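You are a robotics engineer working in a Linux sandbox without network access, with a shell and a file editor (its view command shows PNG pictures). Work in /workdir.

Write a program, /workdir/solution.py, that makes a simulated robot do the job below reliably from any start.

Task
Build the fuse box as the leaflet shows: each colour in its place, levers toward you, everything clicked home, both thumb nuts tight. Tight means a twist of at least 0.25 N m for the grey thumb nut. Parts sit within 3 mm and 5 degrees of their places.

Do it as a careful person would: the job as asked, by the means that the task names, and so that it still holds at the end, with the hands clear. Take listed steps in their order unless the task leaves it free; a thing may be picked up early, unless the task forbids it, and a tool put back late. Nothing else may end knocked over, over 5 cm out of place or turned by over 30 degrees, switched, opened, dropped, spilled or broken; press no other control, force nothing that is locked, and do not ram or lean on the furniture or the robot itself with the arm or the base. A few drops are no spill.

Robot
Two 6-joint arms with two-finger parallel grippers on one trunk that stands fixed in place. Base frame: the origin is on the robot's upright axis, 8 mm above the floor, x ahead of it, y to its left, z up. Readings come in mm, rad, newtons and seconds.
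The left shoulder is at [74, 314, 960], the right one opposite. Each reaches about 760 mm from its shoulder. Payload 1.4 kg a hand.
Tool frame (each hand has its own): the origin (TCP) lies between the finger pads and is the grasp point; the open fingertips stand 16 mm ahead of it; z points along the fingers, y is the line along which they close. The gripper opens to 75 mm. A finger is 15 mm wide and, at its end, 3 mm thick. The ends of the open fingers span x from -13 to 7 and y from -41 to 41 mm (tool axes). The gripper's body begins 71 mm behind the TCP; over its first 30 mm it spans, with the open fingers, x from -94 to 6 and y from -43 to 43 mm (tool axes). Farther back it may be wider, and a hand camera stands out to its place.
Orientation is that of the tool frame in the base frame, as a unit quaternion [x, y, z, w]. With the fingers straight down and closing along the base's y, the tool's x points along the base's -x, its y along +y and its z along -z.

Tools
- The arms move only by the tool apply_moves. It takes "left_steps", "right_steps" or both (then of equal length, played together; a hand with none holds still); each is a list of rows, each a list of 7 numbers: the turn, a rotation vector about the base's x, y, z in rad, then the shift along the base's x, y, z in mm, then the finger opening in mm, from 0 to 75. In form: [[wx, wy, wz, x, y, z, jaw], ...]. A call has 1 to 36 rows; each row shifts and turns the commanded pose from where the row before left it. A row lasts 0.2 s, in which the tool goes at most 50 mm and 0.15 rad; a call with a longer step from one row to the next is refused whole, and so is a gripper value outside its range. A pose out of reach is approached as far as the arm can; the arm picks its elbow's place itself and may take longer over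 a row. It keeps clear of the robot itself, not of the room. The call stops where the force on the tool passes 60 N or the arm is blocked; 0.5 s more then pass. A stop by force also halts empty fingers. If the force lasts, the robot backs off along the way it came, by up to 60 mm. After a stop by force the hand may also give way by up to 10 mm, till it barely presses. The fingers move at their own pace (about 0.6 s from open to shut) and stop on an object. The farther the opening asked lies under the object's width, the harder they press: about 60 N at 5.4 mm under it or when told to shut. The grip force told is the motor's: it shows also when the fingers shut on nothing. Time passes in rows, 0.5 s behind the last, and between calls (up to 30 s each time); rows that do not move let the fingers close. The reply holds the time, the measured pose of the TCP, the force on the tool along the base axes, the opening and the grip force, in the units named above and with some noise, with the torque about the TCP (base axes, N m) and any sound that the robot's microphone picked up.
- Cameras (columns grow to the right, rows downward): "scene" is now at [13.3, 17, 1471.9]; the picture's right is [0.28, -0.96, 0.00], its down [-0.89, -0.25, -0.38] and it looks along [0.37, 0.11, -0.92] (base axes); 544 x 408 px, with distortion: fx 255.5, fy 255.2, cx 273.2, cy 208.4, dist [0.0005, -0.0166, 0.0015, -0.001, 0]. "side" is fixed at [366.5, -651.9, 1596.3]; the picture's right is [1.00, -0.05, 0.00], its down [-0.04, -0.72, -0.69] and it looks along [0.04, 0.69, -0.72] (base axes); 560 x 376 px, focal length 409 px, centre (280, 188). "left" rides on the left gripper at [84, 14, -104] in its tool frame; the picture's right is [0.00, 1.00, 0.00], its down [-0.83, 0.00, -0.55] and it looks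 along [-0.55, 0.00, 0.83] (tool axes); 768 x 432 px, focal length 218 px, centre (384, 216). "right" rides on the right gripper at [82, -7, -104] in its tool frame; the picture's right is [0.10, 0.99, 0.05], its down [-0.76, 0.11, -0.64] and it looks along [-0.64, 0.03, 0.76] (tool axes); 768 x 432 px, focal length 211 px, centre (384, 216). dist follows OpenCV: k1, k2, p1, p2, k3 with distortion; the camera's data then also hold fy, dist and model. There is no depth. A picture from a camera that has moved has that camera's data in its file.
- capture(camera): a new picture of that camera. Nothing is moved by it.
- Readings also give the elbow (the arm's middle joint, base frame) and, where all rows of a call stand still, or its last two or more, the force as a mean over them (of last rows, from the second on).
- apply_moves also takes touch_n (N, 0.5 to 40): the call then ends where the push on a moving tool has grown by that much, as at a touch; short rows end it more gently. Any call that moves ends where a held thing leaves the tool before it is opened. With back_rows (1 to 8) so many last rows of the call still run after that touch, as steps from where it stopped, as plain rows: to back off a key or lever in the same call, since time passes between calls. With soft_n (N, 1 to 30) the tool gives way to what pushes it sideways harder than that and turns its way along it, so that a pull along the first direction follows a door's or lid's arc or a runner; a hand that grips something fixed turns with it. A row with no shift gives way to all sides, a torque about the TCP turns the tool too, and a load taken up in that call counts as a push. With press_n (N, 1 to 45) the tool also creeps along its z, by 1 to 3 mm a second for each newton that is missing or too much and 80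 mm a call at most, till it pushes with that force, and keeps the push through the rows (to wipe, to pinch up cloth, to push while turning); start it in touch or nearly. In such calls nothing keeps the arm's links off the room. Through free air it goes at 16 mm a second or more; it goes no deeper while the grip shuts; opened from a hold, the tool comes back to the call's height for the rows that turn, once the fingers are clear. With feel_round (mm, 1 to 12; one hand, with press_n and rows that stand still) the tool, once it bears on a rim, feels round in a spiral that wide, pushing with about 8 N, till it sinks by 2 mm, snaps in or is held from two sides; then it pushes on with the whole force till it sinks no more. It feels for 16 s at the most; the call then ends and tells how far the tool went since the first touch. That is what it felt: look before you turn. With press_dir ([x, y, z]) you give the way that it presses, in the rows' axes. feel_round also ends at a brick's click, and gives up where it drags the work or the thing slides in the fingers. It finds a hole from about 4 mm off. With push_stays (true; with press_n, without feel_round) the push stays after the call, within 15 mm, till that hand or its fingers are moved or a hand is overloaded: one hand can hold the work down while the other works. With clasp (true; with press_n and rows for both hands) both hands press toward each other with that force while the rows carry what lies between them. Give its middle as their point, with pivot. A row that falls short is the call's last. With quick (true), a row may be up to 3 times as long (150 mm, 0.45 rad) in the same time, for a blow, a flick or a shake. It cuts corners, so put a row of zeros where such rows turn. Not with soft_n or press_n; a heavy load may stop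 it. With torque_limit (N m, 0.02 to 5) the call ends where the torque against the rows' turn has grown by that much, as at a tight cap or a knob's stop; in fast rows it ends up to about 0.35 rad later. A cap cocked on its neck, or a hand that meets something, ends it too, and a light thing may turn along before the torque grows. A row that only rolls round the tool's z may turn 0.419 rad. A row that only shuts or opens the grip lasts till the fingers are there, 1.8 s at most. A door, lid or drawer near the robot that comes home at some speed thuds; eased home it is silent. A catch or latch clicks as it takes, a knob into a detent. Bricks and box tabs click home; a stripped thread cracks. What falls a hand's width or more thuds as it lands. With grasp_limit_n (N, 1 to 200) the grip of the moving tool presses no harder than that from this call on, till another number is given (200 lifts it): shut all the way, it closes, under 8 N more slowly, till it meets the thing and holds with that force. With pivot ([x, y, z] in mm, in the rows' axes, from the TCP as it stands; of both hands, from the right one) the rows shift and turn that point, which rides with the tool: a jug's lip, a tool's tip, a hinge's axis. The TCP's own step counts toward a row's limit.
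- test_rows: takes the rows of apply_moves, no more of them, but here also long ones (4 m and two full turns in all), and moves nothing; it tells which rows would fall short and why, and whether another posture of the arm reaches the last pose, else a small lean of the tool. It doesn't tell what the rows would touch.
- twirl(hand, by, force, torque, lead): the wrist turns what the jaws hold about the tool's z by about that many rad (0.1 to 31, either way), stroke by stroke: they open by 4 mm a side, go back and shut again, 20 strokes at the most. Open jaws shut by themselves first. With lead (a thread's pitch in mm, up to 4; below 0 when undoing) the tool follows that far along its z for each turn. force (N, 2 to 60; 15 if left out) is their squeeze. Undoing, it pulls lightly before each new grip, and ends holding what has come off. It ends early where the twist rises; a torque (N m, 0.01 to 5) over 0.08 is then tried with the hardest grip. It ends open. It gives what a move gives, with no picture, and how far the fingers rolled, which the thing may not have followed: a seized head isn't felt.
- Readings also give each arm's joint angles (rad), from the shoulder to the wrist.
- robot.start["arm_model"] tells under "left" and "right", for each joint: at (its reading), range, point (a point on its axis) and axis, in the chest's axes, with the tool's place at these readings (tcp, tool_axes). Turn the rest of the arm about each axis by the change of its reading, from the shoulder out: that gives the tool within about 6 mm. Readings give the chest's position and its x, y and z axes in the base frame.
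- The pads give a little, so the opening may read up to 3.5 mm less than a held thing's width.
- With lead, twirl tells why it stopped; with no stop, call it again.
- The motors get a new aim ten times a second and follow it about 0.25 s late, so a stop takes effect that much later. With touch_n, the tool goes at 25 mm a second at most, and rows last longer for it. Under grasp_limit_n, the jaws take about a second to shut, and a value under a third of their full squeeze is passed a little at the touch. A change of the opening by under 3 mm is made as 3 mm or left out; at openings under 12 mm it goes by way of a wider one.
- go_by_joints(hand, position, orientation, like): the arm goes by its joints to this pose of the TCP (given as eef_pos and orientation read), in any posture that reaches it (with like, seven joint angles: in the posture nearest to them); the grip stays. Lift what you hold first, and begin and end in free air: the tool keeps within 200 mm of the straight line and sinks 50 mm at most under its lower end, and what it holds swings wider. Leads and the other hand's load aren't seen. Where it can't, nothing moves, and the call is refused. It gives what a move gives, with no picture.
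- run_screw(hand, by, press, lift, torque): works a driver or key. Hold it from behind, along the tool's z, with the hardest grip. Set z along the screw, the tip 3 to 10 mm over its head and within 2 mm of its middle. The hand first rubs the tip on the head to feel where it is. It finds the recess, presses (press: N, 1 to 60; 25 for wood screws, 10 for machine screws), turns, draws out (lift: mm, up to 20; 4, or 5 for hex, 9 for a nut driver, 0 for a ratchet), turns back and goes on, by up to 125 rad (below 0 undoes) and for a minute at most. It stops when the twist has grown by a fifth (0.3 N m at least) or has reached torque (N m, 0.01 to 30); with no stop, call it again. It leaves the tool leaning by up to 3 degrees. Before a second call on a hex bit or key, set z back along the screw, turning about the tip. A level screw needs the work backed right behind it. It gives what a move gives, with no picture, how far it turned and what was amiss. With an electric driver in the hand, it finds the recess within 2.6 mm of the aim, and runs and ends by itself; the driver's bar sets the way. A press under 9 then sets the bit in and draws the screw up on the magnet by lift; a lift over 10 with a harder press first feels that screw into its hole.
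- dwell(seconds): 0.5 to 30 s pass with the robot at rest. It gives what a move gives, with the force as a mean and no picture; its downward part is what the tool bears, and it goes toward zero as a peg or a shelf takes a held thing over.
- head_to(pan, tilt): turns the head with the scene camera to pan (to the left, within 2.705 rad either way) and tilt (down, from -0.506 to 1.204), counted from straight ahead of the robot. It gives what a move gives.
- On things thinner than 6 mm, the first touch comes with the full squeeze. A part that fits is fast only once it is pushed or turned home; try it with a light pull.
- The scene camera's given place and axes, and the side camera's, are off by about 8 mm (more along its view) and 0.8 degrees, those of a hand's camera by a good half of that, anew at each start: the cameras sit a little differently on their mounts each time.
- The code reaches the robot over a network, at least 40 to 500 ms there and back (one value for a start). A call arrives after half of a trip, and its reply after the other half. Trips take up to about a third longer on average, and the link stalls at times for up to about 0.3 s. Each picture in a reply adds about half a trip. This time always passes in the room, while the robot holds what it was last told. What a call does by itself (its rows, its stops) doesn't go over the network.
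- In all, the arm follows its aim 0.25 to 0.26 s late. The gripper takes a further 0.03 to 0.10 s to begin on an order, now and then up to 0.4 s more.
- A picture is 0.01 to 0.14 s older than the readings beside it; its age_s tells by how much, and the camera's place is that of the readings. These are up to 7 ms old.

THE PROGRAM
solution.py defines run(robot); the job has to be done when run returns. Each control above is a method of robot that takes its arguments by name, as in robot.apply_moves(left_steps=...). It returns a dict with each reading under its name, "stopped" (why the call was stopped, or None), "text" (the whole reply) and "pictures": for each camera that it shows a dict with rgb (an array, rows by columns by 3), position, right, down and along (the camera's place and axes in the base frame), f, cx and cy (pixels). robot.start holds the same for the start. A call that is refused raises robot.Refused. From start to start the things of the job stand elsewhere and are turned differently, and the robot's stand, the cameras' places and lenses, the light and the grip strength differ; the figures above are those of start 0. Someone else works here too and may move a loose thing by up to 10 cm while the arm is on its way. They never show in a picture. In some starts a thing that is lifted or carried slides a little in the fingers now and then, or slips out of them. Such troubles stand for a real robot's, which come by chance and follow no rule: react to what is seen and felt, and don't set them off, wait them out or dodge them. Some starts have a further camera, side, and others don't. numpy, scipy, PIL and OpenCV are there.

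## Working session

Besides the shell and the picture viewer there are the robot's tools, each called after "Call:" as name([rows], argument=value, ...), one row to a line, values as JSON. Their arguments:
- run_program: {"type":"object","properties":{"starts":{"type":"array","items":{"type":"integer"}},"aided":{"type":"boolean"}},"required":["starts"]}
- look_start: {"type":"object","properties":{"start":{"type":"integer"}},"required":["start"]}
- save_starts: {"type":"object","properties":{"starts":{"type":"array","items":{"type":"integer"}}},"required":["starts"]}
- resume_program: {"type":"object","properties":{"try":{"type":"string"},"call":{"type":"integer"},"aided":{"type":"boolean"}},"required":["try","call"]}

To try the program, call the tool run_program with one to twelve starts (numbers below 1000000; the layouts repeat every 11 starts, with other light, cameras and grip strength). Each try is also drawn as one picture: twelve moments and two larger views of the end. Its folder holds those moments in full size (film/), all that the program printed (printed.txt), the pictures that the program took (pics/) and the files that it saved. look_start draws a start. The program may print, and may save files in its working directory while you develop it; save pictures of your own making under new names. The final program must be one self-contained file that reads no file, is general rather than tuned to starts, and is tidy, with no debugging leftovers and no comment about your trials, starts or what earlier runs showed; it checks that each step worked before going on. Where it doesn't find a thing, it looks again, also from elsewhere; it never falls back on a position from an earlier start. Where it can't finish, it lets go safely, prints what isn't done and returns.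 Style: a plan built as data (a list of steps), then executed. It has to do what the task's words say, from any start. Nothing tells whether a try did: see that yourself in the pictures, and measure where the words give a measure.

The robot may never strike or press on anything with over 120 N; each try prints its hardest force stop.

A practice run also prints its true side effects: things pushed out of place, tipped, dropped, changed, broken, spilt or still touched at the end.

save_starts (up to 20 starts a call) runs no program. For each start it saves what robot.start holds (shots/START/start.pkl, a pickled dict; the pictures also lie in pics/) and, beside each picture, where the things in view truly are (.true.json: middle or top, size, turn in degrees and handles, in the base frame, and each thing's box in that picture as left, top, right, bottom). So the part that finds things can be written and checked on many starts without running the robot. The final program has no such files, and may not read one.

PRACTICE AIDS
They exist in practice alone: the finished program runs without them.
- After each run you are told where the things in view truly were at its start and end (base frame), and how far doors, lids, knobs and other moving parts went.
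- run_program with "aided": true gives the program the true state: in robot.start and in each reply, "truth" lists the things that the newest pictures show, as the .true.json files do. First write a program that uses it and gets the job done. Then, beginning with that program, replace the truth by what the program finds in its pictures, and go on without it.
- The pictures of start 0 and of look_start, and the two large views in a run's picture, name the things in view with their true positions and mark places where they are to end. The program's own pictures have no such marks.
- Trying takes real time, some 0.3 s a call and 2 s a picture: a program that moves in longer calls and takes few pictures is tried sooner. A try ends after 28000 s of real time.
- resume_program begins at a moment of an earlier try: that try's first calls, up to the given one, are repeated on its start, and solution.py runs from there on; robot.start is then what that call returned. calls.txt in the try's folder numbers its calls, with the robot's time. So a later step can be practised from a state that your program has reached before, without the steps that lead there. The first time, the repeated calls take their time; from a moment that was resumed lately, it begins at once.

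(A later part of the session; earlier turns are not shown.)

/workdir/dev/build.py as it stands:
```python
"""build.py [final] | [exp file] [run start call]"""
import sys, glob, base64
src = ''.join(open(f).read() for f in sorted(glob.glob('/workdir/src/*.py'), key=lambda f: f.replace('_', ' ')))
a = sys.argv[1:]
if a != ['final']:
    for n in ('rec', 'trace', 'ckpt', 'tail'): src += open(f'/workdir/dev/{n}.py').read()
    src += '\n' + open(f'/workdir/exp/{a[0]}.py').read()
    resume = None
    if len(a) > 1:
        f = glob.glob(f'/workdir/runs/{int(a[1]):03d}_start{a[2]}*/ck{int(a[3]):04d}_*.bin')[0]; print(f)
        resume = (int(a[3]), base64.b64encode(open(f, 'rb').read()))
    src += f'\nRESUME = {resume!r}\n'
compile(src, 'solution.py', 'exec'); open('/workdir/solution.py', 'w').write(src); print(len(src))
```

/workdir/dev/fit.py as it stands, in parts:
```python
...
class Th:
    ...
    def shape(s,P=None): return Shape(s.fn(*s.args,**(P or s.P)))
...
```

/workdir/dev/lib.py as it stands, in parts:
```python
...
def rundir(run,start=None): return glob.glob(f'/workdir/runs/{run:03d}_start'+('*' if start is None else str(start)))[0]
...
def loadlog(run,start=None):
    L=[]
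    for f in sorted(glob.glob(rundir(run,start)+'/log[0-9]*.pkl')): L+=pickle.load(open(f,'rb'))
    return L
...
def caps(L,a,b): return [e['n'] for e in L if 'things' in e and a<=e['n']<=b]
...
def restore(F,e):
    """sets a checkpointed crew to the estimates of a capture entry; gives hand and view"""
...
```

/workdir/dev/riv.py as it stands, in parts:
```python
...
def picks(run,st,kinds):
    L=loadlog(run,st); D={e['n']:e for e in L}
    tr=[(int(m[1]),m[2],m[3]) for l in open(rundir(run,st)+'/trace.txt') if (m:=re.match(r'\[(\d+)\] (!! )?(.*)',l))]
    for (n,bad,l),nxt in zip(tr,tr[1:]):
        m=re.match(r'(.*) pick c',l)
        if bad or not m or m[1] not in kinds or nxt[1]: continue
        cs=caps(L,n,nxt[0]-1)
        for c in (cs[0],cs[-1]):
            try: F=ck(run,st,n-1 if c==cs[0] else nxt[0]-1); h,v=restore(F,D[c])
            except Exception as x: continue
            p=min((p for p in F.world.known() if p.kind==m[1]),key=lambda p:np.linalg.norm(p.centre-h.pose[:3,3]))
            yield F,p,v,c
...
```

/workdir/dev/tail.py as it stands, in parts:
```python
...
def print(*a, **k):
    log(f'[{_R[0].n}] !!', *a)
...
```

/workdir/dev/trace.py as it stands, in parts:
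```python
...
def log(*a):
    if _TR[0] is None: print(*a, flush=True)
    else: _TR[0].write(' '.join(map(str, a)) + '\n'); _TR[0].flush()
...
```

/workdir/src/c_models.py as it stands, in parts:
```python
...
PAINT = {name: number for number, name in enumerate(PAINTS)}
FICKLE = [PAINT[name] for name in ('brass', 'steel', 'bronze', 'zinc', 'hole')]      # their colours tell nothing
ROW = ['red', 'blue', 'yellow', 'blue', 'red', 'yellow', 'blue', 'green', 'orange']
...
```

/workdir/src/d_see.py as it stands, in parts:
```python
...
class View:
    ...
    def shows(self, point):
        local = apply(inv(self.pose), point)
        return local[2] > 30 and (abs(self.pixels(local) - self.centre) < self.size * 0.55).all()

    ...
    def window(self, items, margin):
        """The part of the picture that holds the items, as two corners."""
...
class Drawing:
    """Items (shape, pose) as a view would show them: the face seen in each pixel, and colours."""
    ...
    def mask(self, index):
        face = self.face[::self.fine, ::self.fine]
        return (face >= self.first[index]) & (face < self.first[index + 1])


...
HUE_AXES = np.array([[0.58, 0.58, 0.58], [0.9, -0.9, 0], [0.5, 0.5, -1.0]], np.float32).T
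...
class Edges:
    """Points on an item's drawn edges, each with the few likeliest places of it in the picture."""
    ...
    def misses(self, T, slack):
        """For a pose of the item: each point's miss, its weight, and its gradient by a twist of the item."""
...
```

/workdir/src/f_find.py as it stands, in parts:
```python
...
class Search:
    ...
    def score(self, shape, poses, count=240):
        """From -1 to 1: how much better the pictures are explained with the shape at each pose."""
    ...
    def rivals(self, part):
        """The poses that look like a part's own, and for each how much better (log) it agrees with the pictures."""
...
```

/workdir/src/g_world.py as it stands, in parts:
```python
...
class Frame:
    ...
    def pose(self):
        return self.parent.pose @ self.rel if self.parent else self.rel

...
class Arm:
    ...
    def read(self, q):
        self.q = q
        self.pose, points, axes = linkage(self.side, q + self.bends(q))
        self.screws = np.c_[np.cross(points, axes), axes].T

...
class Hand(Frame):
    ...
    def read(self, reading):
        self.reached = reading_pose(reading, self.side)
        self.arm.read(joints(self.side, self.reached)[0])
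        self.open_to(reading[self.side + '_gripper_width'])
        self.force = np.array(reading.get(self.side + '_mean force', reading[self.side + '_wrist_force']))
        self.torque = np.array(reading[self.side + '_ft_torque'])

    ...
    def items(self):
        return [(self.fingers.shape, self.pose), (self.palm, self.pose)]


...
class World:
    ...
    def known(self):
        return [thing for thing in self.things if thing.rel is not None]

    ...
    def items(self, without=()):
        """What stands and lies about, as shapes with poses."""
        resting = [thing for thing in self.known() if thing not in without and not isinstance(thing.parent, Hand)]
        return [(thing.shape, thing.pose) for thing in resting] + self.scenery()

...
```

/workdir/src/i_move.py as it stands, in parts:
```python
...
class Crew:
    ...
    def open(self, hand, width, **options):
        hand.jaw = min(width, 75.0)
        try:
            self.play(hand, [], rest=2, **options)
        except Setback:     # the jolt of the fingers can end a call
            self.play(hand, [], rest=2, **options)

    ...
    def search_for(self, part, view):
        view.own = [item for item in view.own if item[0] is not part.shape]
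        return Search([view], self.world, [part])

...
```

View /workdir/v/a.png

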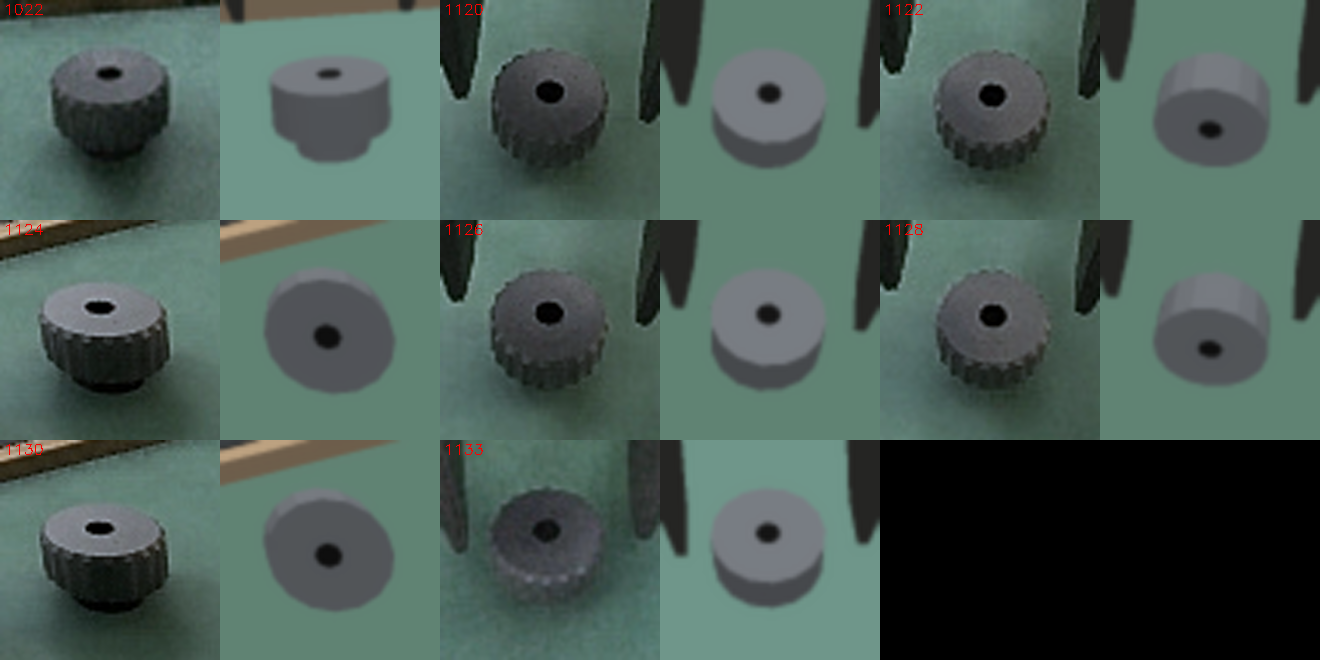

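```bash
cd /workdir; cat src/d_see.py; sed -n 1,132p src/c_models.py | grep -n -A14 -e 'def nut_model' -e '^PAINTS' -e 'def busbar_model'
```

```text
# --------------------------------------------------------------------------------------------
# Drawing models and fitting them to pictures
# --------------------------------------------------------------------------------------------

class View:
    """A picture without distortion and the pose of its camera (x right, y down, z ahead)."""

    def __init__(self, picture):
        rgb = np.asarray(picture['rgb'])
        self.f, self.centre = picture['f'], np.array([picture['cx'], picture['cy']])
        if picture.get('dist') is not None:
            cx, cy = self.centre - 0.5
            given = np.array([[self.f, 0, cx], [0, picture.get('fy', self.f), cy], [0, 0, 1]])
            plain = np.array([[self.f, 0, cx], [0, self.f, cy], [0, 0, 1]])
            rgb = cv2.undistort(rgb, given, np.asarray(picture['dist'], float), None, plain)
        self.rgb = rgb.astype(np.float32)
        self.palette = np.array(list(PAINTS.values()), np.float32)
        self.size = np.array(rgb.shape[1::-1])
        axes = np.c_[picture['right'], picture['down'], picture['along']]
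        self.told = pose(Rotation.from_matrix(axes).as_matrix(), picture['position'])
        self.pose = self.told

    def develop(self, gain, palette):
        self.rgb, self.palette = np.minimum(self.rgb * gain, 255 * gain.min()), palette

    def pixels(self, local):
        return local[..., :2] / np.maximum(local[..., 2:], 1e-3) * self.f + self.centre

    def project(self, points):
        return self.pixels(apply(inv(self.pose), points))

    def shows(self, point):
        local = apply(inv(self.pose), point)
        return local[2] > 30 and (abs(self.pixels(local) - self.centre) < self.size * 0.55).all()

    def on_level(self, pixels, z):
        """Where the rays through these pixels meet the level z."""
        flat = (np.asarray(pixels, float) - self.centre) / self.f
        ray = np.concatenate([flat, np.ones_like(flat[..., :1])], -1) @ self.pose[:3, :3].T
        return self.pose[:3, 3] + ray * (z - self.pose[2, 3]) / np.minimum(ray[..., 2:], -1e-3)

    def window(self, items, margin):
        """The part of the picture that holds the items, as two corners."""
        local = np.vstack([apply(inv(self.pose) @ T, shape.corners) for shape, T in items])
        pixels = self.pixels(local)
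        low = np.clip(np.floor(pixels.min(0) - margin), 0, self.size - 2)
        high = np.clip(np.ceil(pixels.max(0) + margin), low + 2, self.size)
        return low.astype(int), high.astype(int)


class Drawing:
    """Items (shape, pose) as a view would show them: the face seen in each pixel, and colours."""

    def __init__(self, view, items, window=None, fine=2):
        self.view, self.items, self.fine = view, items, fine
        self.low, high = window or (np.zeros(2, int), view.size)
        size = (high - self.low) * fine
        rays = [((self.low[k] + (np.arange(size[k]) + 0.5) / fine - view.centre[k]) / view.f)
                .astype(np.float32) for k in (0, 1)]
        nearness = np.zeros(size[::-1], np.int32)
        base = np.zeros(size[::-1], np.int32)
        self.first = [1]
        for shape, T in items:
            self._draw(shape, inv(view.pose) @ T, rays, nearness, base)
            self.first.append(self.first[-1] + len(shape.planes))
        self.face, self.nearness = base + (nearness & 31), nearness.view(np.float32)
        self.paint = np.concatenate([[0]] + [shape.paints for shape, _ in items])
        self.rise = np.concatenate([[1]] + [shape.planes[:, :3] @ T[2, :3] for shape, T in items])
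        self.rise[self.paint == PAINT['hand']] = 0
        colours = view.palette[self.paint] * (0.58 + np.where(self.rise > 0, 0.42, 0.15) * self.rise)[:, None]
        image = np.take(np.minimum(colours, 255).astype(np.uint8), self.face, axis=0)
        image = cv2.resize(image, tuple(high - self.low), interpolation=cv2.INTER_AREA)
        self.rgb = cv2.GaussianBlur(image.astype(np.float32), (0, 0), 0.6)

    def _draw(self, shape, M, rays, nearness, base):
        """Casts rays at each solid.  The low bits of an inverse depth hold the face's number."""
        local = apply(M, shape.corners)
        pixels = (self.view.pixels(local) - self.low) * self.fine
        starts, size = shape.first_corner[:-1], nearness.shape[::-1]
        lows = np.clip(np.minimum.reduceat(pixels, starts) - 1, 0, size).astype(int)
        highs = np.clip(np.maximum.reduceat(pixels, starts) + 1, 0, size).astype(int)
        normal = shape.planes[:, :3] @ M[:3, :3].T
        offset = shape.planes[:, 3] - normal @ M[:3, 3]
        slope = (-normal / np.where(abs(offset) < 1e-3, 1e-3, offset)[:, None]).astype(np.float32)
        shown = (highs > lows).all(1) & (np.maximum.reduceat(local[:, 2], starts) > 5)
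        for s in np.flatnonzero(shown):
            (u0, v0), (u1, v1), f0 = lows[s], highs[s], shape.first_face[s]
            across, down = rays[0][u0:u1], rays[1][v0:v1, None]
            enter, leave = None, np.float32(0)
            for f in range(f0, shape.first_face[s + 1]):
                level = slope[f, 0] * across + (slope[f, 1] * down + slope[f, 2])
                if offset[f] > 0:
                    level = level.view(np.int32) & ~31 | (f - f0)
                    enter = level if enter is None else np.minimum(enter, level, out=enter)
                else:
                    leave = np.maximum(level, leave, out=level)
            if enter is not None:
                hit = (enter.view(np.float32) > leave) & (enter > nearness[v0:v1, u0:u1])
                np.copyto(nearness[v0:v1, u0:u1], enter, where=hit)
                np.copyto(base[v0:v1, u0:u1], self.first[-1] + f0, where=hit)

    def face_at(self, pixels):
        at = np.clip((pixels - self.low) * self.fine, 0, np.array(self.face.shape[::-1]) - 1).astype(int)
        return self.face[at[..., 1], at[..., 0]]

    def mask(self, index):
        face = self.face[::self.fine, ::self.fine]
        return (face >= self.first[index]) & (face < self.first[index + 1])


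def sample(image, pixels):
    pixels = (pixels - 0.5).astype(np.float32)
    return cv2.remap(image, pixels[..., 0], pixels[..., 1], cv2.INTER_LINEAR, borderMode=cv2.BORDER_REPLICATE)


def slopes(image, pixels, normal, reach):
    """The change of brightness and hue along short lines that cross edges."""
    line = pixels[:, None] + np.arange(-reach - 0.5, reach + 1)[:, None] * normal[:, None]
    along = normal[:, None, ::-1] * [1, -1]
    profile = sum(sample(image, line + k * along) for k in (-1, 0, 1)) / 3
    return np.diff(np.log(profile + 25), axis=1) @ HUE_AXES


HUE_AXES = np.array([[0.58, 0.58, 0.58], [0.9, -0.9, 0], [0.5, 0.5, -1.0]], np.float32).T
TAPER = np.array([0.15, 0.55, 0.9, 1, 0.9, 0.55, 0.15], np.float32)


class Edges:
    """Points on an item's drawn edges, each with the few likeliest places of it in the picture."""

    def __init__(self, drawing, index, reach, spacing=3.0):
        self.view, self.reach = drawing.view, reach
        view = drawing.view
        shape, T = drawing.items[index]
        M = inv(view.pose) @ T
        local = apply(M, shape.corners)
        facing = shape.planes @ inv(M)[:, 3] > 0
        edges = shape.edges[facing[shape.edges[:, 2:]].any(1)]
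        a, b = local[edges[:, 0]], local[edges[:, 1]]
        length = np.linalg.norm(np.cross(b - a, unit(a + b)), axis=1) * view.f / np.maximum((a + b)[:, 2] / 2, 60)
        count = np.maximum(np.round(length / spacing), length > 1.2).astype(int)
        edges = np.repeat(edges, count, axis=0)
        share = (np.arange(len(edges)) - np.repeat(np.cumsum(count) - count, count) + 0.5) / np.repeat(count, count)
        a, b = local[edges[:, 0]], local[edges[:, 1]]
        at = a + share[:, None] * (b - a)
        pixels = view.pixels(at)
        normal = unit(view.pixels(at + 0.01 * unit(b - a)) - pixels)[:, ::-1] * [1, -1]
        sides = [drawing.face_at(pixels + k * 0.6 * normal) - drawing.first[index] for k in (-1, 1)]
        keep = (at[:, 2] > 15) & (pixels > 4).all(1) & (pixels < view.size - 4).all(1) & (sides[0] != sides[1])
        keep &= np.any([side == edges[:, k] for side in sides for k in (2, 3)], axis=0)
        keep = np.flatnonzero(keep)
        if len(keep):
            drawn = slopes(drawing.rgb, pixels[keep] - drawing.low, normal[keep], 4)
            strength = np.linalg.norm(drawn, axis=2)
            clear = strength[:, 3:6].max(1) > np.maximum(0.05, 0.45 * strength[:, 2:7].max(1))
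            keep, drawn = keep[clear], drawn[clear]
        self.ends, self.share = edges[keep, :2], share[keep, None]
        self.points = shape.corners[self.ends[:, 0]] * (1 - self.share) + shape.corners[self.ends[:, 1]] * self.share
        self.normal, self.pixels = normal[keep], pixels[keep]
        self.places = self.trust = np.zeros((0, 3))
        if len(keep):
            self._match(drawn, slopes(view.rgb, self.pixels, self.normal, reach + 4))

    def _match(self, drawn, seen):
        model = drawn[:, 1:-1]
        power = np.einsum('ntc,ntc,t->n', model, model, TAPER)[:, None]

        def likeness(profile):
            parts = np.lib.stride_tricks.sliding_window_view(profile, 7, axis=1)
            energy = np.einsum('ndct,ndct,t->nd', parts, parts, TAPER)
            return np.einsum('ndct,ntc->nd', parts, model * TAPER[:, None]), energy

        def summit(c):
            bend = np.minimum(c[:, :-2] - 2 * c[:, 1:-1] + c[:, 2:], -1e-6)
            return np.clip((c[:, :-2] - c[:, 2:]) / (2 * bend), -0.8, 0.8)

        c, energy = likeness(seen)
        inner = c[:, 1:-1]
        agree = np.clip(inner / np.sqrt(power * (energy[:, 1:-1] + 0.002)), 0, 1)
        trust = agree ** 3 * np.clip(inner / power / 0.5, 0, 1) * np.clip(inner / np.sqrt(power) / 0.15, 0, 1)
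        trust *= (inner >= c[:, :-2]) & (inner > c[:, 2:])
        places = np.arange(inner.shape[1]) - inner.shape[1] // 2 + summit(c) - summit(likeness(drawn)[0])
        best = np.argsort(-trust, axis=1)[:, :max(3, self.reach // 4)]
        self.trust = np.take_along_axis(trust, best, 1)
        self.places = np.take_along_axis(places, best, 1) + (self.pixels * self.normal).sum(1)[:, None]

    def misses(self, T, slack):
        """For a pose of the item: each point's miss, its weight, and its gradient by a twist of the item."""
        M = inv(self.view.pose) @ T
        local = apply(M, self.points)
        depth = np.maximum(local[:, 2:], 5)
        off = self.places - (self.view.pixels(local) * self.normal).sum(1)[:, None]
        odds = self.trust * np.exp(-0.5 * (off / slack) ** 2)
        total = odds.sum(1)
        miss = (odds * off).sum(1) / (total + 1e-9)
        weight = (odds * self.trust).sum(1) / (total + 0.1)
        slope = np.c_[self.normal, -(self.normal * local[:, :2] / depth).sum(1)] * self.view.f / depth @ M[:3, :3]
        return miss, weight, np.c_[slope, np.cross(self.points, slope)]

    def likeliest(self, T, ways):
        """The twist that fits best, out of those made of up to one step along each of the ways (columns)."""
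        rates = (self.misses(T, 1)[2] @ ways).astype(np.float32)
        off = (self.places - (self.pixels * self.normal).sum(1)[:, None]).astype(np.float32)
        some = slice(None, None, len(off) // 250 + 1)
        grid = np.arange(-self.reach - 4, self.reach + 4, 0.5)[:, None, None]
        chance = np.random.default_rng(0)
        steps = chance.uniform(-1, 1, (6000, ways.shape[1])) * chance.uniform(0.3, 1, (6000, 1))
        for slack, size in ((2, 0.08), (1.4, 0.04), (1, 0.02), (0.8, 0)):
            table = (self.trust[some] * np.exp(-0.5 * ((off[some] - grid) / slack) ** 2)).max(2)
            at = np.clip(2 * (steps @ rates[some].T - grid.min()) + 0.5, 0, len(grid) - 1).astype(int)
            best = steps[np.argsort(-np.take_along_axis(table, at, 0).sum(1))[:20]]
            steps = np.vstack([best, np.repeat(best, 40, 0) + chance.normal(size=(800, ways.shape[1])) * size])
        return ways @ best[0]


EDGE_NOISE = 1.2    # px; wide, because neighbouring points of an edge err together


def adjust(edge_sets, poses, expected, covariance):
    """Twists the poses so that the edges (a list for each pose) fall on their places.

    The twists are a priori as expected, within the covariance.  Returns them, the information
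    that the pictures hold on them, and for each pose the share of its edges that were found.
    """
    x, prior = np.zeros(6 * len(poses)), np.linalg.inv(covariance)
    for stage in (1, 0.85, 0.7, 0.55, 0.4, 0.2, 0, 0):
        information, pull, support = np.zeros_like(prior), np.zeros_like(x), np.zeros(len(poses))
        for i, (sets, T) in enumerate(zip(edge_sets, poses)):
            own = slice(6 * i, 6 * i + 6)
            for edges in sets:
                miss, weight, slope = edges.misses(T @ twist(x[own]), 0.7 * (0.85 * edges.reach) ** stage)
                information[own, own] += slope.T @ (slope * weight[:, None]) / EDGE_NOISE ** 2
                pull[own] += slope.T @ (weight * miss) / EDGE_NOISE ** 2
                support[i] += weight.sum() / (sum(len(e.points) for e in sets) + 5)
        x = x + np.linalg.solve(information + prior, pull - prior @ (x - expected))
    return x, information, support
7:PAINTS = dict(
8-    unknown=(130, 130, 130), white=(214, 214, 212), table=(104, 126, 107), wood=(182, 161, 131),
9-    oak=(125, 92, 66), mat=(58, 60, 64), steel=(172, 175, 183), grey=(162, 165, 171),
10-    slate=(122, 126, 132), ink=(75, 74, 72), black=(56, 57, 58), hand=(65, 64, 62),
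11-    brass=(185, 162, 90), copper=(165, 105, 70), brown=(114, 78, 63), red=(180, 76, 78),
12-    blue=(80, 112, 178), yellow=(210, 180, 72), green=(78, 132, 84), orange=(218, 130, 76),
13-    fir=(54, 101, 56), bronze=(138, 105, 46), zinc=(165, 166, 170), hole=(22, 22, 22))
14-PAINT = {name: number for number, name in enumerate(PAINTS)}
15-FICKLE = [PAINT[name] for name in ('brass', 'steel', 'bronze', 'zinc', 'hole')]      # their colours tell nothing
16-
17-ROW = ['red', 'blue', 'yellow', 'blue', 'red', 'yellow', 'blue', 'green', 'orange']
18-PITCH = 17.4
19-BOARD_X, BOARD_Y, BOARD_Z, TABLE_Z = 415.2, (-106, 202.2), -2.8, -11.1
20-STUD_X, STUD_Y, STUD_TOP = 108.3, 55.85, 78.3
21-EARTH_Y, STRIP_Y = -61.0, -45.2
--
83:def busbar_model(colour):
84-    teeth = [block((x - 2.8, x + 2.8), 0.7, (-7.7, 0), 'copper') for x in np.arange(-4, 5) * PITCH]
85-    return [block(78.1, 2.8, (0, 11), colour)] + teeth
86-
87-
88-def earth_model():
89-    screws = [drum(x, 0, 2.6, (14.8, 16.3), 'zinc', 8) for x in np.arange(-4, 5) * 10.65]
90-    return [block(53.1, 5.6, (0, 10.7), 'fir'), block(48.3, 3.9, (10.7, 14.8), 'bronze')] + screws
91-
92-
93-def grommet_model():
94-    flanges = [block(17.1, (k * 2.6, k * 5.6), (0, 16.2), 'black') for k in (-1, 1)]
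95-    return [block(13.6, 2.6, (0, 16.1), 'black')] + flanges
96-
97-
--
104:def nut_model():
105-    return [drum(0, 0, 13, (5.9, 17), 'slate'), drum(0, 0, 8.1, (0, 5.9), 'slate', 12),
106-            drum(0, 0, 2.75, (-0.06, 17.06), 'hole', 8)]
107-
108-
109-def cover_model():
110-    solids, skirt, top, rim = [], (0, 40), (40, 42.9), (42.9, 45.3)
111-    for k in (-1, 1):
112-        solids += [block(123.7, (k * 22.2, k * 81.9), top, 'white'), block((k * 96.5, k * 123.7), 22.2, top, 'white'),
113-                   block(123.7, (k * 79, k * 81.9), skirt, 'white'), block((k * 121, k * 123.7), 79, skirt, 'white'),
114-                   block((k * 108.8, k * 119.4), (-37.4, 13.3), (42.9, 57.4), 'grey'),
115-                   block(98.4, (STRIP_Y + k * 8.45, STRIP_Y + k * 10.3), rim, 'grey'),
116-                   block((k * 96.3, k * 98.4), (STRIP_Y - 8.45, STRIP_Y + 8.45), rim, 'grey'),
117-                   drum(k * STUD_X, STUD_Y, 4, (42.9, 42.96), 'ink', 8)]
118-    return solids
```

```bash
cd /workdir; cat > dev/riv2.py <<'EOF'
"""cached rival cases for trying scores offline"""
exec(open('/workdir/dev/riv.py').read())
def case(F,p,v,tag):
    S=F.search_for(p,v); got=[]; orig=S.settle
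    def spy(shape,T,*a):
        r=orig(shape,T,*a); got.append(r); return r
    S.settle=spy; S.rivals(p)
    if not v.shows(p.centre): return None
    (u0,v0),(u1,v1)=win=v.window([(p.shape,T) for T,_ in got],4)
    C=dict(tag=tag,kind=p.kind,held=isinstance(p.parent,Hand),rgb=v.rgb[v0:v1,u0:u1].astype(np.float16),known=S.known[0][v0:v1,u0:u1].astype(np.float16),c=[],
           dist=np.linalg.norm(v.pose[:3,3]-p.centre),shown=p.shown)
    code=S.codes[0][v0:v1,u0:u1]
    C['back']=Drawing(v,S.items+v.own,win,fine=2).rgb.astype(np.uint8)
    for T,sup in got:
        d=Drawing(v,[(p.shape,T)]+S.items+v.own,win,fine=1); paint=d.paint[d.face]
        d2=Drawing(v,[(p.shape,T)]+S.items+v.own,win,fine=2); E=Edges(d2,0,2)
        w=E.misses(T,.7)[1] if len(E.points) else np.zeros(0)
        C['c'].append(dict(T=T,sup=sup,w=w.astype(np.float16),paint=paint.astype(np.uint8),rise=d.rise[d.face].astype(np.float16),mask=d.mask(0),drawn=d2.rgb.astype(np.uint8),
                           odds=np.stack([S.odds[0][paint,k,code] for k in (0,1)]).astype(np.float16)))
    return C
def collect(runs,kinds):
    out=[]
    for run,st in runs:
        L=loadlog(run,st); D={e['n']:e for e in L}
        tr=[(int(m[1]),m[2],m[3]) for l in open(rundir(run,st)+'/trace.txt') if (m:=re.match(r'\[(\d+)\] (!! )?(.*)',l))]
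        for (n,bad,l),nxt in zip(tr,tr[1:]):
            m=re.match(r'(.*) (pick|drag|hand_over) c',l)
            if bad or not m or m[1] not in kinds: continue
            if nxt[1] and m[1]!='nut': continue
            cs=caps(L,n,nxt[0]-1)
            if not cs: continue
            for c in (sorted({cs[0],cs[-1]}|set(cs[1:3] if len(cs)>4 else []))):
                try: F=ck(run,st,n-1 if c!=cs[-1] or nxt[1] else nxt[0]-1); h,v=restore(F,D[c])
                except Exception as x: continue
                ps=[p for p in F.world.known() if p.kind==m[1]]
                if not ps: continue
                p=min(ps,key=lambda p:np.linalg.norm(p.centre-h.pose[:3,3]))
                try: C=case(F,p,v,(run,st,c,bool(nxt[1])))
                except Exception as x: print(run,st,c,repr(x)); continue
                if C: out.append(C)
    return out
EOF
python3 dev/build.py all >/dev/null; (time ./q "
exec(open('dev/riv2.py').read())
O=collect([(26,s) for s in (34,35,36,38)],['nut','blue busbar','brown busbar','earth bar','grommet','strip','switch','blue','orange','green']); pickle.dump(O,open('/tmp/rivA.pkl','wb')); print(len(O))") > /tmp/a.txt 2>&1 &
time ./q "
exec(open('dev/riv2.py').read())
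O=collect([(26,s) for s in (39,42,52)]+[(25,s) for s in (33,37,41,43)],['nut','blue busbar','brown busbar','earth bar','grommet','strip','switch']); pickle.dump(O,open('/tmp/rivB.pkl','wb')); print(len(O))"; wait; cat /tmp/a.txt
```

```text
186
229

real	0m43.738s
user	0m42.107s
sys	0m1.030s
real	0m36.866s
user	0m35.237s
sys	0m0.926s
```

```bash
cd /workdir; cat > dev/riv3.py <<'EOF'
import collections
O=pickle.load(open('/tmp/rivA.pkl','rb'))+pickle.load(open('/tmp/rivB.pkl','rb'))
O=[C for C in O if len(C['c'])>1 and C['c'][0]['mask'].sum()>60]
def pic(C,ks=(0,),size=110):
    up=lambda a:np.ascontiguousarray(cv2.resize(np.clip(a.astype(float),0,255).astype(np.uint8),None,fx=size/max(a.shape[:2]),fy=size/max(a.shape[:2]),interpolation=cv2.INTER_CUBIC)[::-1,::-1])
    def pad(a): o=np.zeros((size,size,3),np.uint8); o[:a.shape[0],:a.shape[1]]=a[:size,:size]; return o
    im=pad(up(C['rgb'])); cv2.putText(im,'%d/%d'%C['tag'][1:3],(1,10),0,.4,(255,255,0),1)
    return [im]+[pad(up(C['c'][k]['drawn'])) for k in ks]
EOF
./q "
exec(open('dev/riv3.py').read())
N=[C for C in O if C['kind']=='nut']; print(len(N))
sheet([i for C in N[:84] for i in pic(C,size=96)],14,'a')"
```

```text
73
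```

View /workdir/v/a.png

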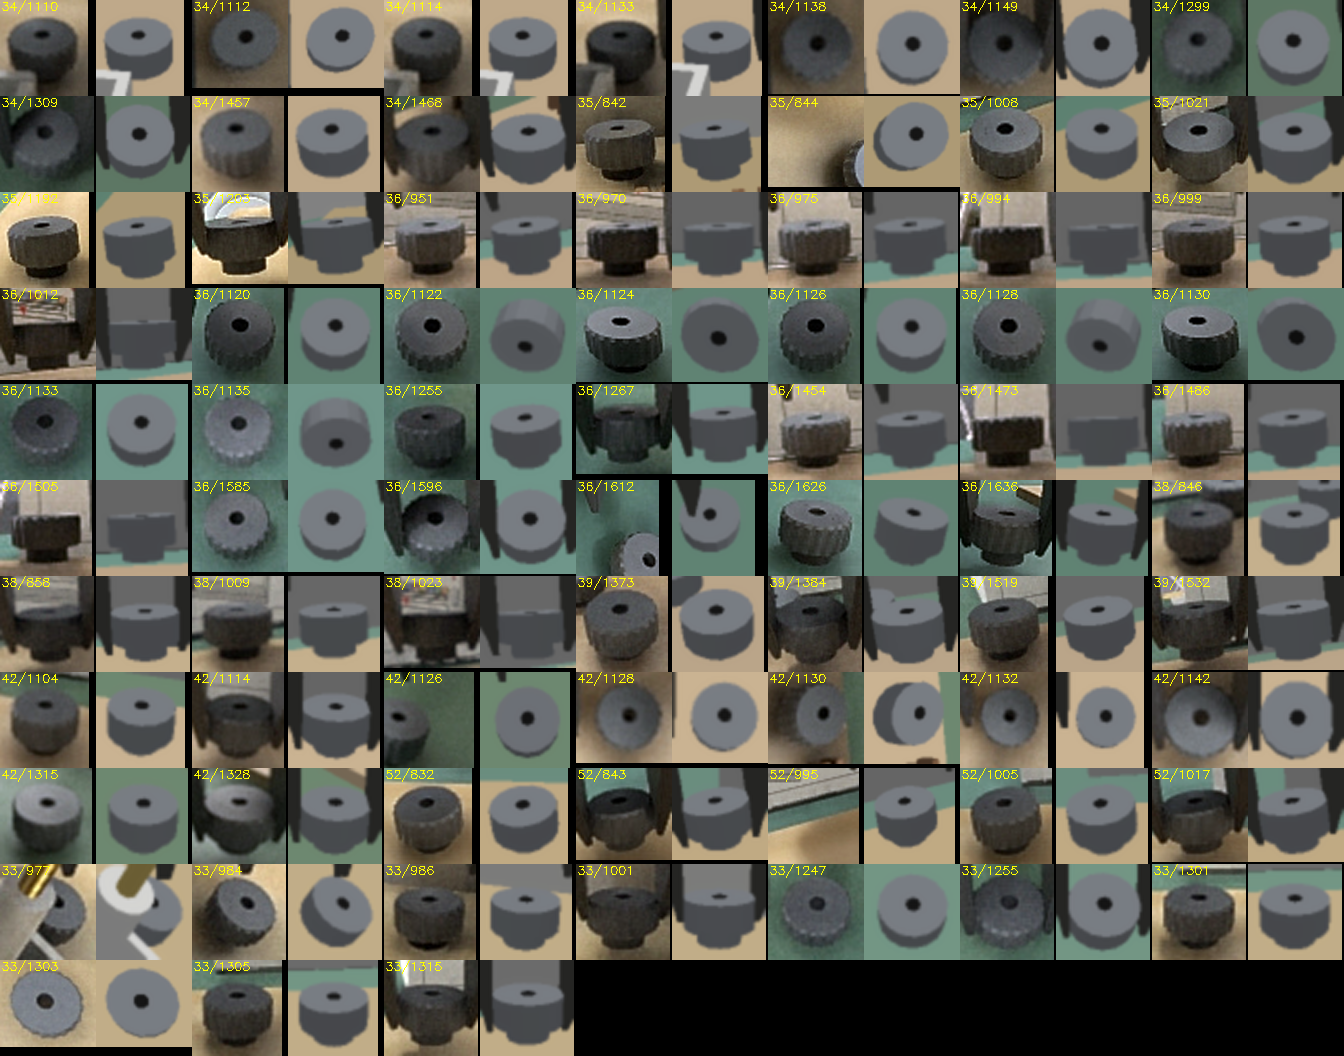

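```bash
cd /workdir; cat >> dev/riv3.py <<'EOF'
SKIP={(35,844),(36,1612),(42,1126),(52,995),(33,977),(33,984)}
def right(C):
    if C['kind']=='nut' and not C['held']: return int(np.argmax([c['T'][2,2] for c in C['c']]))
    if C['kind']=='blue busbar' and C['tag'][1]==38: return int(np.argmin([c['T'][:3,2]@C['c'][0]['T'][:3,2] for c in C['c']]))
    return 0
def report(score,n=5):
    R=collections.defaultdict(list)
    for C in O:
        if C['tag'][1:3] in SKIP: continue
        w=np.array(score(C)); k=right(C); R[C['kind'].split()[-1] if C['kind'] not in ROW else 'breaker',C['held']].append((np.delete(w,k).max()-w[k],*C['tag'][1:3]))
    for k,v in sorted(R.items()):
        v.sort(); a=np.array([x[0] for x in v]); print('%-8s%d n%3d med %.2f p80 %.2f bad %d'%(k[0],k[1],len(v),np.median(a),np.percentile(a,80),(a>0).sum()),' '.join('%.2f@%d/%d'%x for x in v[-n:]))
def gains(C,c,both=False):
    known=C['known'].astype(float); o=c['odds'].astype(float)
    own=o.max(0) if both else np.where(c['rise']>.7,o[1],o[0])
    if not both: own=np.where(c['paint']==PAINT['slate'],o.max(0),own)
    g=np.where(np.isin(c['paint'],FICKLE),np.maximum(2.5-known,0),own-known)
    return np.clip(g/2.5,-1,1)
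def base_score(C,both=False,k=.3):
    ev=np.array([gains(C,c,both)[c['mask']].sum() for c in C['c']]); area=max(c['mask'].sum()+20 for c in C['c'])
    ev+=max(.3*area-ev.max(),0)
    return np.log(np.maximum(ev,1)*(np.array([c['sup'] for c in C['c']])+k))
def band(im,a,b):
    x=np.log(im.astype(np.float32)+25)@HUE_AXES
    return cv2.GaussianBlur(x,(0,0),a)-cv2.GaussianBlur(x,(0,0),b)
def ncc(C,a=.8,b=2.5,grow=2):
    U=cv2.dilate(np.any([c['mask'] for c in C['c']],0).astype(np.uint8),np.ones((2*grow+1,)*2))>0
    s=band(C['rgb'],a,b)[U].ravel(); out=[]
    for c in C['c']:
        d=band(c['drawn'],a,b)[U].ravel(); out.append(d@s/np.sqrt((d@d)*(s@s)+1e-9))
    return np.array(out)
EOF
./q "
exec(open('dev/riv3.py').read())
print('base'); report(base_score,4)
print('support'); report(lambda C:[np.log(c['sup']+.3) for c in C['c']],4)
print('ncc'); report(lambda C:-.5*np.log(1-ncc(C).clip(0)**2),4)
"
```

```text
base
bar     0 n 12 med -1.02 p80 -0.36 bad 1 -0.49@41/118 -0.33@52/118 -0.30@33/185 0.41@36/115
bar     1 n 28 med -1.63 p80 -0.60 bad 2 -0.47@33/199 -0.14@41/130 0.04@33/201 0.50@36/124
breaker 0 n 32 med -0.42 p80 -0.23 bad 0 -0.01@34/864 -0.00@34/900 -0.00@34/896 -0.00@34/860
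breaker 1 n 28 med -0.27 p80 -0.07 bad 1 -0.05@38/634 -0.01@34/910 -0.00@34/881 0.19@38/770
busbar  0 n 51 med -0.55 p80 -0.31 bad 1 -0.17@42/802 -0.08@42/810 -0.06@33/885 0.17@36/917
busbar  1 n 55 med -0.52 p80 -0.31 bad 0 -0.14@36/925 -0.04@38/955 -0.03@42/855 -0.00@33/926
grommet 0 n 30 med -0.93 p80 -0.56 bad 0 -0.47@38/77 -0.46@39/297 -0.20@39/338 -0.09@36/43
grommet 1 n  7 med -0.64 p80 -0.58 bad 1 -0.64@39/392 -0.63@43/94 -0.57@39/77 0.37@39/350
nut     0 n 47 med -0.30 p80 -0.17 bad 3 -0.06@35/842 1.98@36/1473 2.56@36/1505 4.62@36/994
nut     1 n 20 med -0.27 p80 -0.16 bad 1 -0.11@38/1023 -0.10@33/1255 -0.09@34/1149 0.00@42/1142
strip   0 n 11 med -0.79 p80 -0.67 bad 0 -0.69@42/1053 -0.67@35/947 -0.63@39/1280 -0.45@39/1304
strip   1 n 11 med -0.91 p80 -0.81 bad 0 -0.88@39/1314 -0.81@34/1248 -0.76@42/1062 -0.70@35/957
switch  0 n 33 med -0.18 p80 -0.00 bad 3 -0.00@36/172 0.00@35/209 0.02@34/404 0.02@35/232
switch  1 n 21 med -0.24 p80 0.00 bad 5 0.00@35/218 0.00@35/242 0.01@34/417 0.02@37/201
support
bar     0 n 12 med -0.01 p80 0.01 bad 5 0.01@35/170 0.01@39/427 0.08@37/126 0.12@36/115
bar     1 n 28 med -0.05 p80 0.02 bad 7 0.05@36/124 0.06@52/134 0.11@33/205 0.12@39/439
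breaker 0 n 32 med -0.22 p80 -0.16 bad 0 -0.01@34/864 -0.00@34/900 -0.00@34/896 -0.00@34/860
breaker 1 n 28 med -0.18 p80 -0.06 bad 0 -0.04@36/809 -0.02@38/634 -0.01@34/910 -0.00@34/881
busbar  0 n 51 med -0.19 p80 -0.07 bad 2 -0.04@38/944 -0.02@34/983 0.03@42/810 0.12@33/885
busbar  1 n 55 med -0.23 p80 -0.12 bad 0 -0.07@42/738 -0.06@38/905 -0.05@33/900 -0.01@38/955
grommet 0 n 30 med -0.38 p80 -0.26 bad 1 -0.21@42/77 -0.16@38/43 -0.07@39/338 0.12@36/43
grommet 1 n  7 med -0.29 p80 -0.25 bad 1 -0.29@39/77 -0.27@37/55 -0.24@39/392 0.14@39/350
nut     0 n 47 med -0.23 p80 -0.15 bad 0 -0.09@36/1133 -0.08@42/1114 -0.04@34/1138 -0.00@42/1128
nut     1 n 20 med -0.19 p80 -0.11 bad 1 -0.11@33/1255 -0.05@52/843 -0.05@34/1149 0.02@42/1142
strip   0 n 11 med -0.26 p80 -0.21 bad 0 -0.23@33/1099 -0.21@35/924 -0.19@39/1304 -0.15@42/1053
strip   1 n 11 med -0.18 p80 -0.10 bad 1 -0.12@39/1314 -0.10@34/1248 -0.08@52/779 0.03@42/1062
switch  0 n 33 med -0.09 p80 -0.00 bad 3 -0.00@36/172 0.00@35/209 0.02@34/404 0.02@35/232
switch  1 n 21 med -0.11 p80 0.00 bad 5 0.00@35/218 0.00@35/242 0.01@34/417 0.02@37/201
ncc
bar     0 n 12 med -0.21 p80 -0.12 bad 0 -0.17@34/329 -0.11@34/142 -0.08@33/185 -0.06@36/115
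bar     1 n 28 med -0.15 p80 -0.08 bad 0 -0.08@36/124 -0.07@33/205 -0.06@52/136 -0.06@33/201
breaker 0 n 32 med -0.26 p80 -0.18 bad 0 -0.01@34/900 -0.01@34/896 -0.00@34/864 -0.00@34/860
breaker 1 n 28 med -0.14 p80 -0.07 bad 0 -0.04@38/692 -0.02@38/396 -0.02@34/910 -0.00@34/881
busbar  0 n 51 med -0.11 p80 -0.06 bad 4 0.02@33/878 0.02@34/983 0.06@33/885 0.08@36/1047
busbar  1 n 55 med -0.10 p80 -0.04 bad 1 -0.02@42/740 -0.01@35/730 -0.01@42/706 0.01@38/901
grommet 0 n 30 med -0.37 p80 -0.14 bad 2 -0.09@34/110 -0.07@37/82 0.05@36/43 0.07@39/338
grommet 1 n  7 med -0.28 p80 -0.18 bad 1 -0.28@43/57 -0.25@37/55 -0.16@39/392 0.01@39/350
nut     0 n 47 med -0.27 p80 -0.20 bad 2 -0.04@42/1114 -0.04@36/1133 0.06@34/1112 0.07@34/1138
nut     1 n 20 med -0.13 p80 -0.05 bad 1 -0.03@42/1142 -0.03@52/843 -0.02@52/1017 0.02@34/1149
strip   0 n 11 med -0.51 p80 -0.42 bad 0 -0.44@36/1208 -0.42@35/924 -0.42@34/1235 -0.35@52/769
strip   1 n 11 med -0.35 p80 -0.29 bad 0 -0.31@36/1219 -0.29@35/935 -0.25@52/779 -0.25@34/1248
switch  0 n 33 med -0.23 p80 -0.02 bad 2 -0.00@35/205 -0.00@34/374 0.00@42/177 0.00@36/172
switch  1 n 21 med -0.14 p80 -0.02 bad 1 -0.00@35/218 -0.00@42/199 0.00@36/187 0.00@34/389
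```

```bash
cd /workdir; cat >> dev/riv3.py <<'EOF'
def lin(C):
    ev=np.array([gains(C,c)[c['mask']].sum() for c in C['c']]); area=max(c['mask'].sum()+20 for c in C['c'])
    return ev/area
def sup(C): return np.array([c['sup'] for c in C['c']])
EOF
./q "
exec(open('dev/riv3.py').read())
print('lin'); report(lin,4)
print('combo'); report(lambda C:.7*lin(C)+sup(C)+2*ncc(C),4)
"
```

```text
lin
bar     0 n 12 med -0.23 p80 -0.08 bad 2 -0.19@52/118 -0.05@41/118 0.05@33/185 0.17@36/115
bar     1 n 28 med -0.33 p80 -0.11 bad 4 0.00@52/132 0.06@41/130 0.11@33/201 0.16@36/124
breaker 0 n 32 med -0.10 p80 -0.04 bad 2 -0.00@34/900 -0.00@34/864 0.00@34/896 0.00@34/860
breaker 1 n 28 med -0.04 p80 -0.01 bad 3 -0.00@34/910 0.00@34/881 0.01@36/786 0.08@38/770
busbar  0 n 51 med -0.18 p80 -0.11 bad 1 -0.04@52/645 -0.02@42/844 -0.01@35/716 0.06@36/917
busbar  1 n 55 med -0.10 p80 -0.04 bad 3 -0.01@35/730 0.01@42/855 0.03@36/925 0.04@33/926
grommet 0 n 30 med -0.19 p80 -0.12 bad 0 -0.10@36/43 -0.08@39/297 -0.06@39/338 -0.06@34/110
grommet 1 n  7 med -0.19 p80 -0.14 bad 1 -0.19@39/392 -0.15@43/94 -0.14@39/77 0.06@39/350
nut     0 n 47 med -0.03 p80 -0.01 bad 7 0.08@35/842 0.28@36/1473 0.29@36/1505 0.32@36/994
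nut     1 n 20 med -0.02 p80 -0.00 bad 4 0.01@42/1328 0.01@33/1255 0.03@36/1012 0.06@38/1023
strip   0 n 11 med -0.17 p80 -0.11 bad 0 -0.15@33/1131 -0.11@39/1280 -0.09@35/947 -0.07@39/1304
strip   1 n 11 med -0.22 p80 -0.16 bad 0 -0.16@39/1292 -0.16@39/1314 -0.15@33/1143 -0.10@35/957
switch  0 n 33 med -0.03 p80 0.00 bad 7 0.00@37/191 0.00@34/408 0.00@34/404 0.00@34/378
switch  1 n 21 med -0.08 p80 0.00 bad 5 0.00@42/199 0.00@34/417 0.00@35/218 0.00@43/200
combo
bar     0 n 12 med -0.68 p80 -0.59 bad 0 -0.60@37/126 -0.59@34/142 -0.56@33/185 -0.28@36/115
bar     1 n 28 med -0.73 p80 -0.53 bad 0 -0.46@33/205 -0.42@52/134 -0.37@41/130 -0.29@33/201
breaker 0 n 32 med -0.75 p80 -0.56 bad 0 -0.02@34/900 -0.01@34/896 -0.01@34/864 -0.00@34/860
breaker 1 n 28 med -0.47 p80 -0.23 bad 0 -0.17@36/809 -0.09@38/396 -0.02@34/910 -0.00@34/881
busbar  0 n 51 med -0.54 p80 -0.30 bad 1 -0.07@36/917 -0.05@34/983 -0.05@36/1047 0.15@33/885
busbar  1 n 55 med -0.48 p80 -0.27 bad 0 -0.16@36/925 -0.15@38/907 -0.14@38/901 -0.11@38/905
grommet 0 n 30 med -1.27 p80 -0.67 bad 2 -0.57@37/82 -0.53@38/77 0.17@39/338 0.45@36/43
grommet 1 n  7 med -0.68 p80 -0.60 bad 1 -0.68@37/55 -0.64@43/57 -0.59@39/392 0.20@39/350
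nut     0 n 47 med -0.77 p80 -0.40 bad 1 -0.16@36/1133 -0.12@42/1128 -0.05@34/1112 0.02@34/1138
nut     1 n 20 med -0.63 p80 -0.36 bad 0 -0.26@52/843 -0.22@52/1017 -0.05@42/1142 -0.00@34/1149
strip   0 n 11 med -1.17 p80 -1.04 bad 0 -1.13@35/947 -1.04@33/1131 -0.99@42/1053 -0.89@39/1304
strip   1 n 11 med -1.08 p80 -0.94 bad 0 -0.97@42/1062 -0.94@34/1248 -0.92@39/1314 -0.89@52/779
switch  0 n 33 med -0.68 p80 -0.01 bad 3 -0.00@35/209 0.00@42/177 0.00@36/172 0.01@34/404
switch  1 n 21 med -0.66 p80 -0.01 bad 2 -0.00@42/199 -0.00@36/187 0.00@34/389 0.00@35/218
```

```bash
cd /workdir; ./q "
exec(open('dev/riv3.py').read())
S=lambda C:.7*lin(C)+sup(C)+2*ncc(C)
ims=[]
for t in [(33,885),(39,338),(36,43),(39,350),(36,917),(34,983),(36,1047),(38,905),(34,1138),(34,1149),(42,1142),(34,1112)]:
    C=[C for C in O if C['tag'][1:3]==t][0]; w=S(C); k=right(C); w2=w.copy(); w2[k]=-9; j=w2.argmax()
    ims+=pic(C,(k,j),150); print(t,lin(C)[[k,j]].round(2),sup(C)[[k,j]].round(2),ncc(C)[[k,j]].round(2))
sheet(ims,9,'a')"
```

```text
(33, 885) [0.68 0.56] [0.18 0.24] [0.47 0.55]
(39, 338) [0.48 0.42] [0.38 0.33] [0.39 0.52]
(36, 43) [0.51 0.41] [0.27 0.34] [0.11 0.33]
(39, 350) [0.24 0.3 ] [0.24 0.32] [0.23 0.27]
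(36, 917) [0.26 0.33] [0.4  0.37] [0.76 0.72]
(34, 983) [0.8  0.64] [0.3  0.29] [0.46 0.49]
(36, 1047) [0.63 0.45] [0.4  0.34] [0.63 0.7 ]
(38, 905) [0.42 0.36] [0.43 0.39] [0.81 0.79]
(34, 1138) [0.95 0.86] [0.23 0.21] [0.69 0.74]
(34, 1149) [0.86 0.82] [0.19 0.16] [0.48 0.51]
(42, 1142) [0.92 0.91] [0.25 0.26] [0.68 0.66]
(34, 1112) [0.97 0.87] [0.2  0.13] [0.7  0.74]
```

View /workdir/v/a.png

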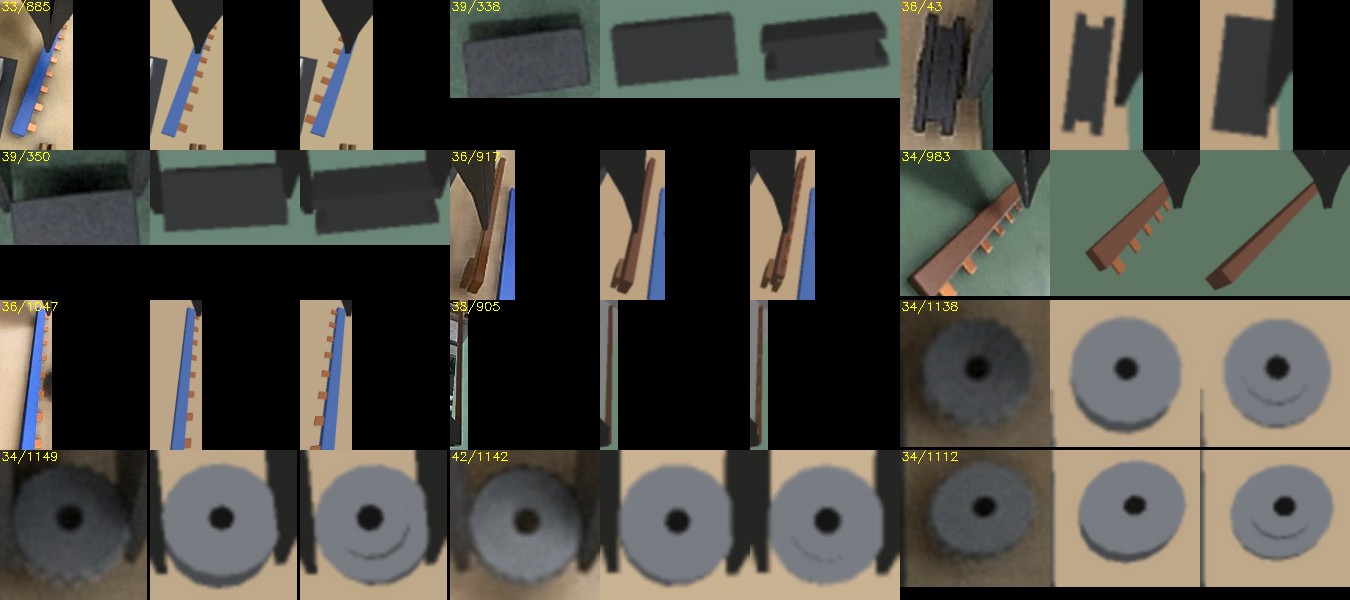

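```bash
cd /workdir; ./q "
exec(open('dev/riv3.py').read())
Q=[(lin(C),sup(C),ncc(C),ncc(C,1,4),right(C),C) for C in O if C['tag'][1:3] not in SKIP]
for a in (.7,1,1.4):
  for b in (1,1.5,2):
    for alt in (2,3):
      m=[]
      for q in Q:
        w=a*q[0]+q[1]+b*q[alt]; m.append(np.delete(w,q[4]).max()-w[q[4]])
      m=np.sort(m); m=m/-np.median(m); print(a,b,alt,(m>.03).sum(),(m>-.3).sum(),m[-5:].round(2))
"
```

```text
0.7 1 2 5 49 [0.03 0.1  0.14 0.36 0.51]
0.7 1 3 4 53 [0.03 0.03 0.14 0.46 0.57]
0.7 1.5 2 4 51 [0.02 0.19 0.19 0.33 0.61]
0.7 1.5 3 4 55 [0.03 0.11 0.19 0.45 0.69]
0.7 2 2 4 51 [0.03 0.22 0.26 0.31 0.69]
0.7 2 3 4 55 [0.02 0.17 0.22 0.45 0.77]
1 1 2 5 50 [0.03 0.05 0.06 0.36 0.4 ]
1 1 3 4 48 [0.   0.03 0.06 0.47 0.47]
1 1.5 2 4 50 [0.02 0.11 0.15 0.33 0.51]
1 1.5 3 4 52 [0.02 0.07 0.12 0.45 0.59]
1 2 2 4 52 [0.01 0.16 0.22 0.31 0.6 ]
1 2 3 4 55 [0.02 0.13 0.16 0.45 0.68]
1.4 1 2 2 48 [0.   0.03 0.03 0.3  0.38]
1.4 1 3 3 46 [0.   0.03 0.03 0.36 0.47]
1.4 1.5 2 4 49 [0.02 0.04 0.1  0.34 0.41]
1.4 1.5 3 4 51 [0.02 0.03 0.04 0.45 0.49]
1.4 2 2 4 51 [0.01 0.08 0.17 0.32 0.49]
1.4 2 3 4 52 [0.02 0.09 0.09 0.45 0.59]
```

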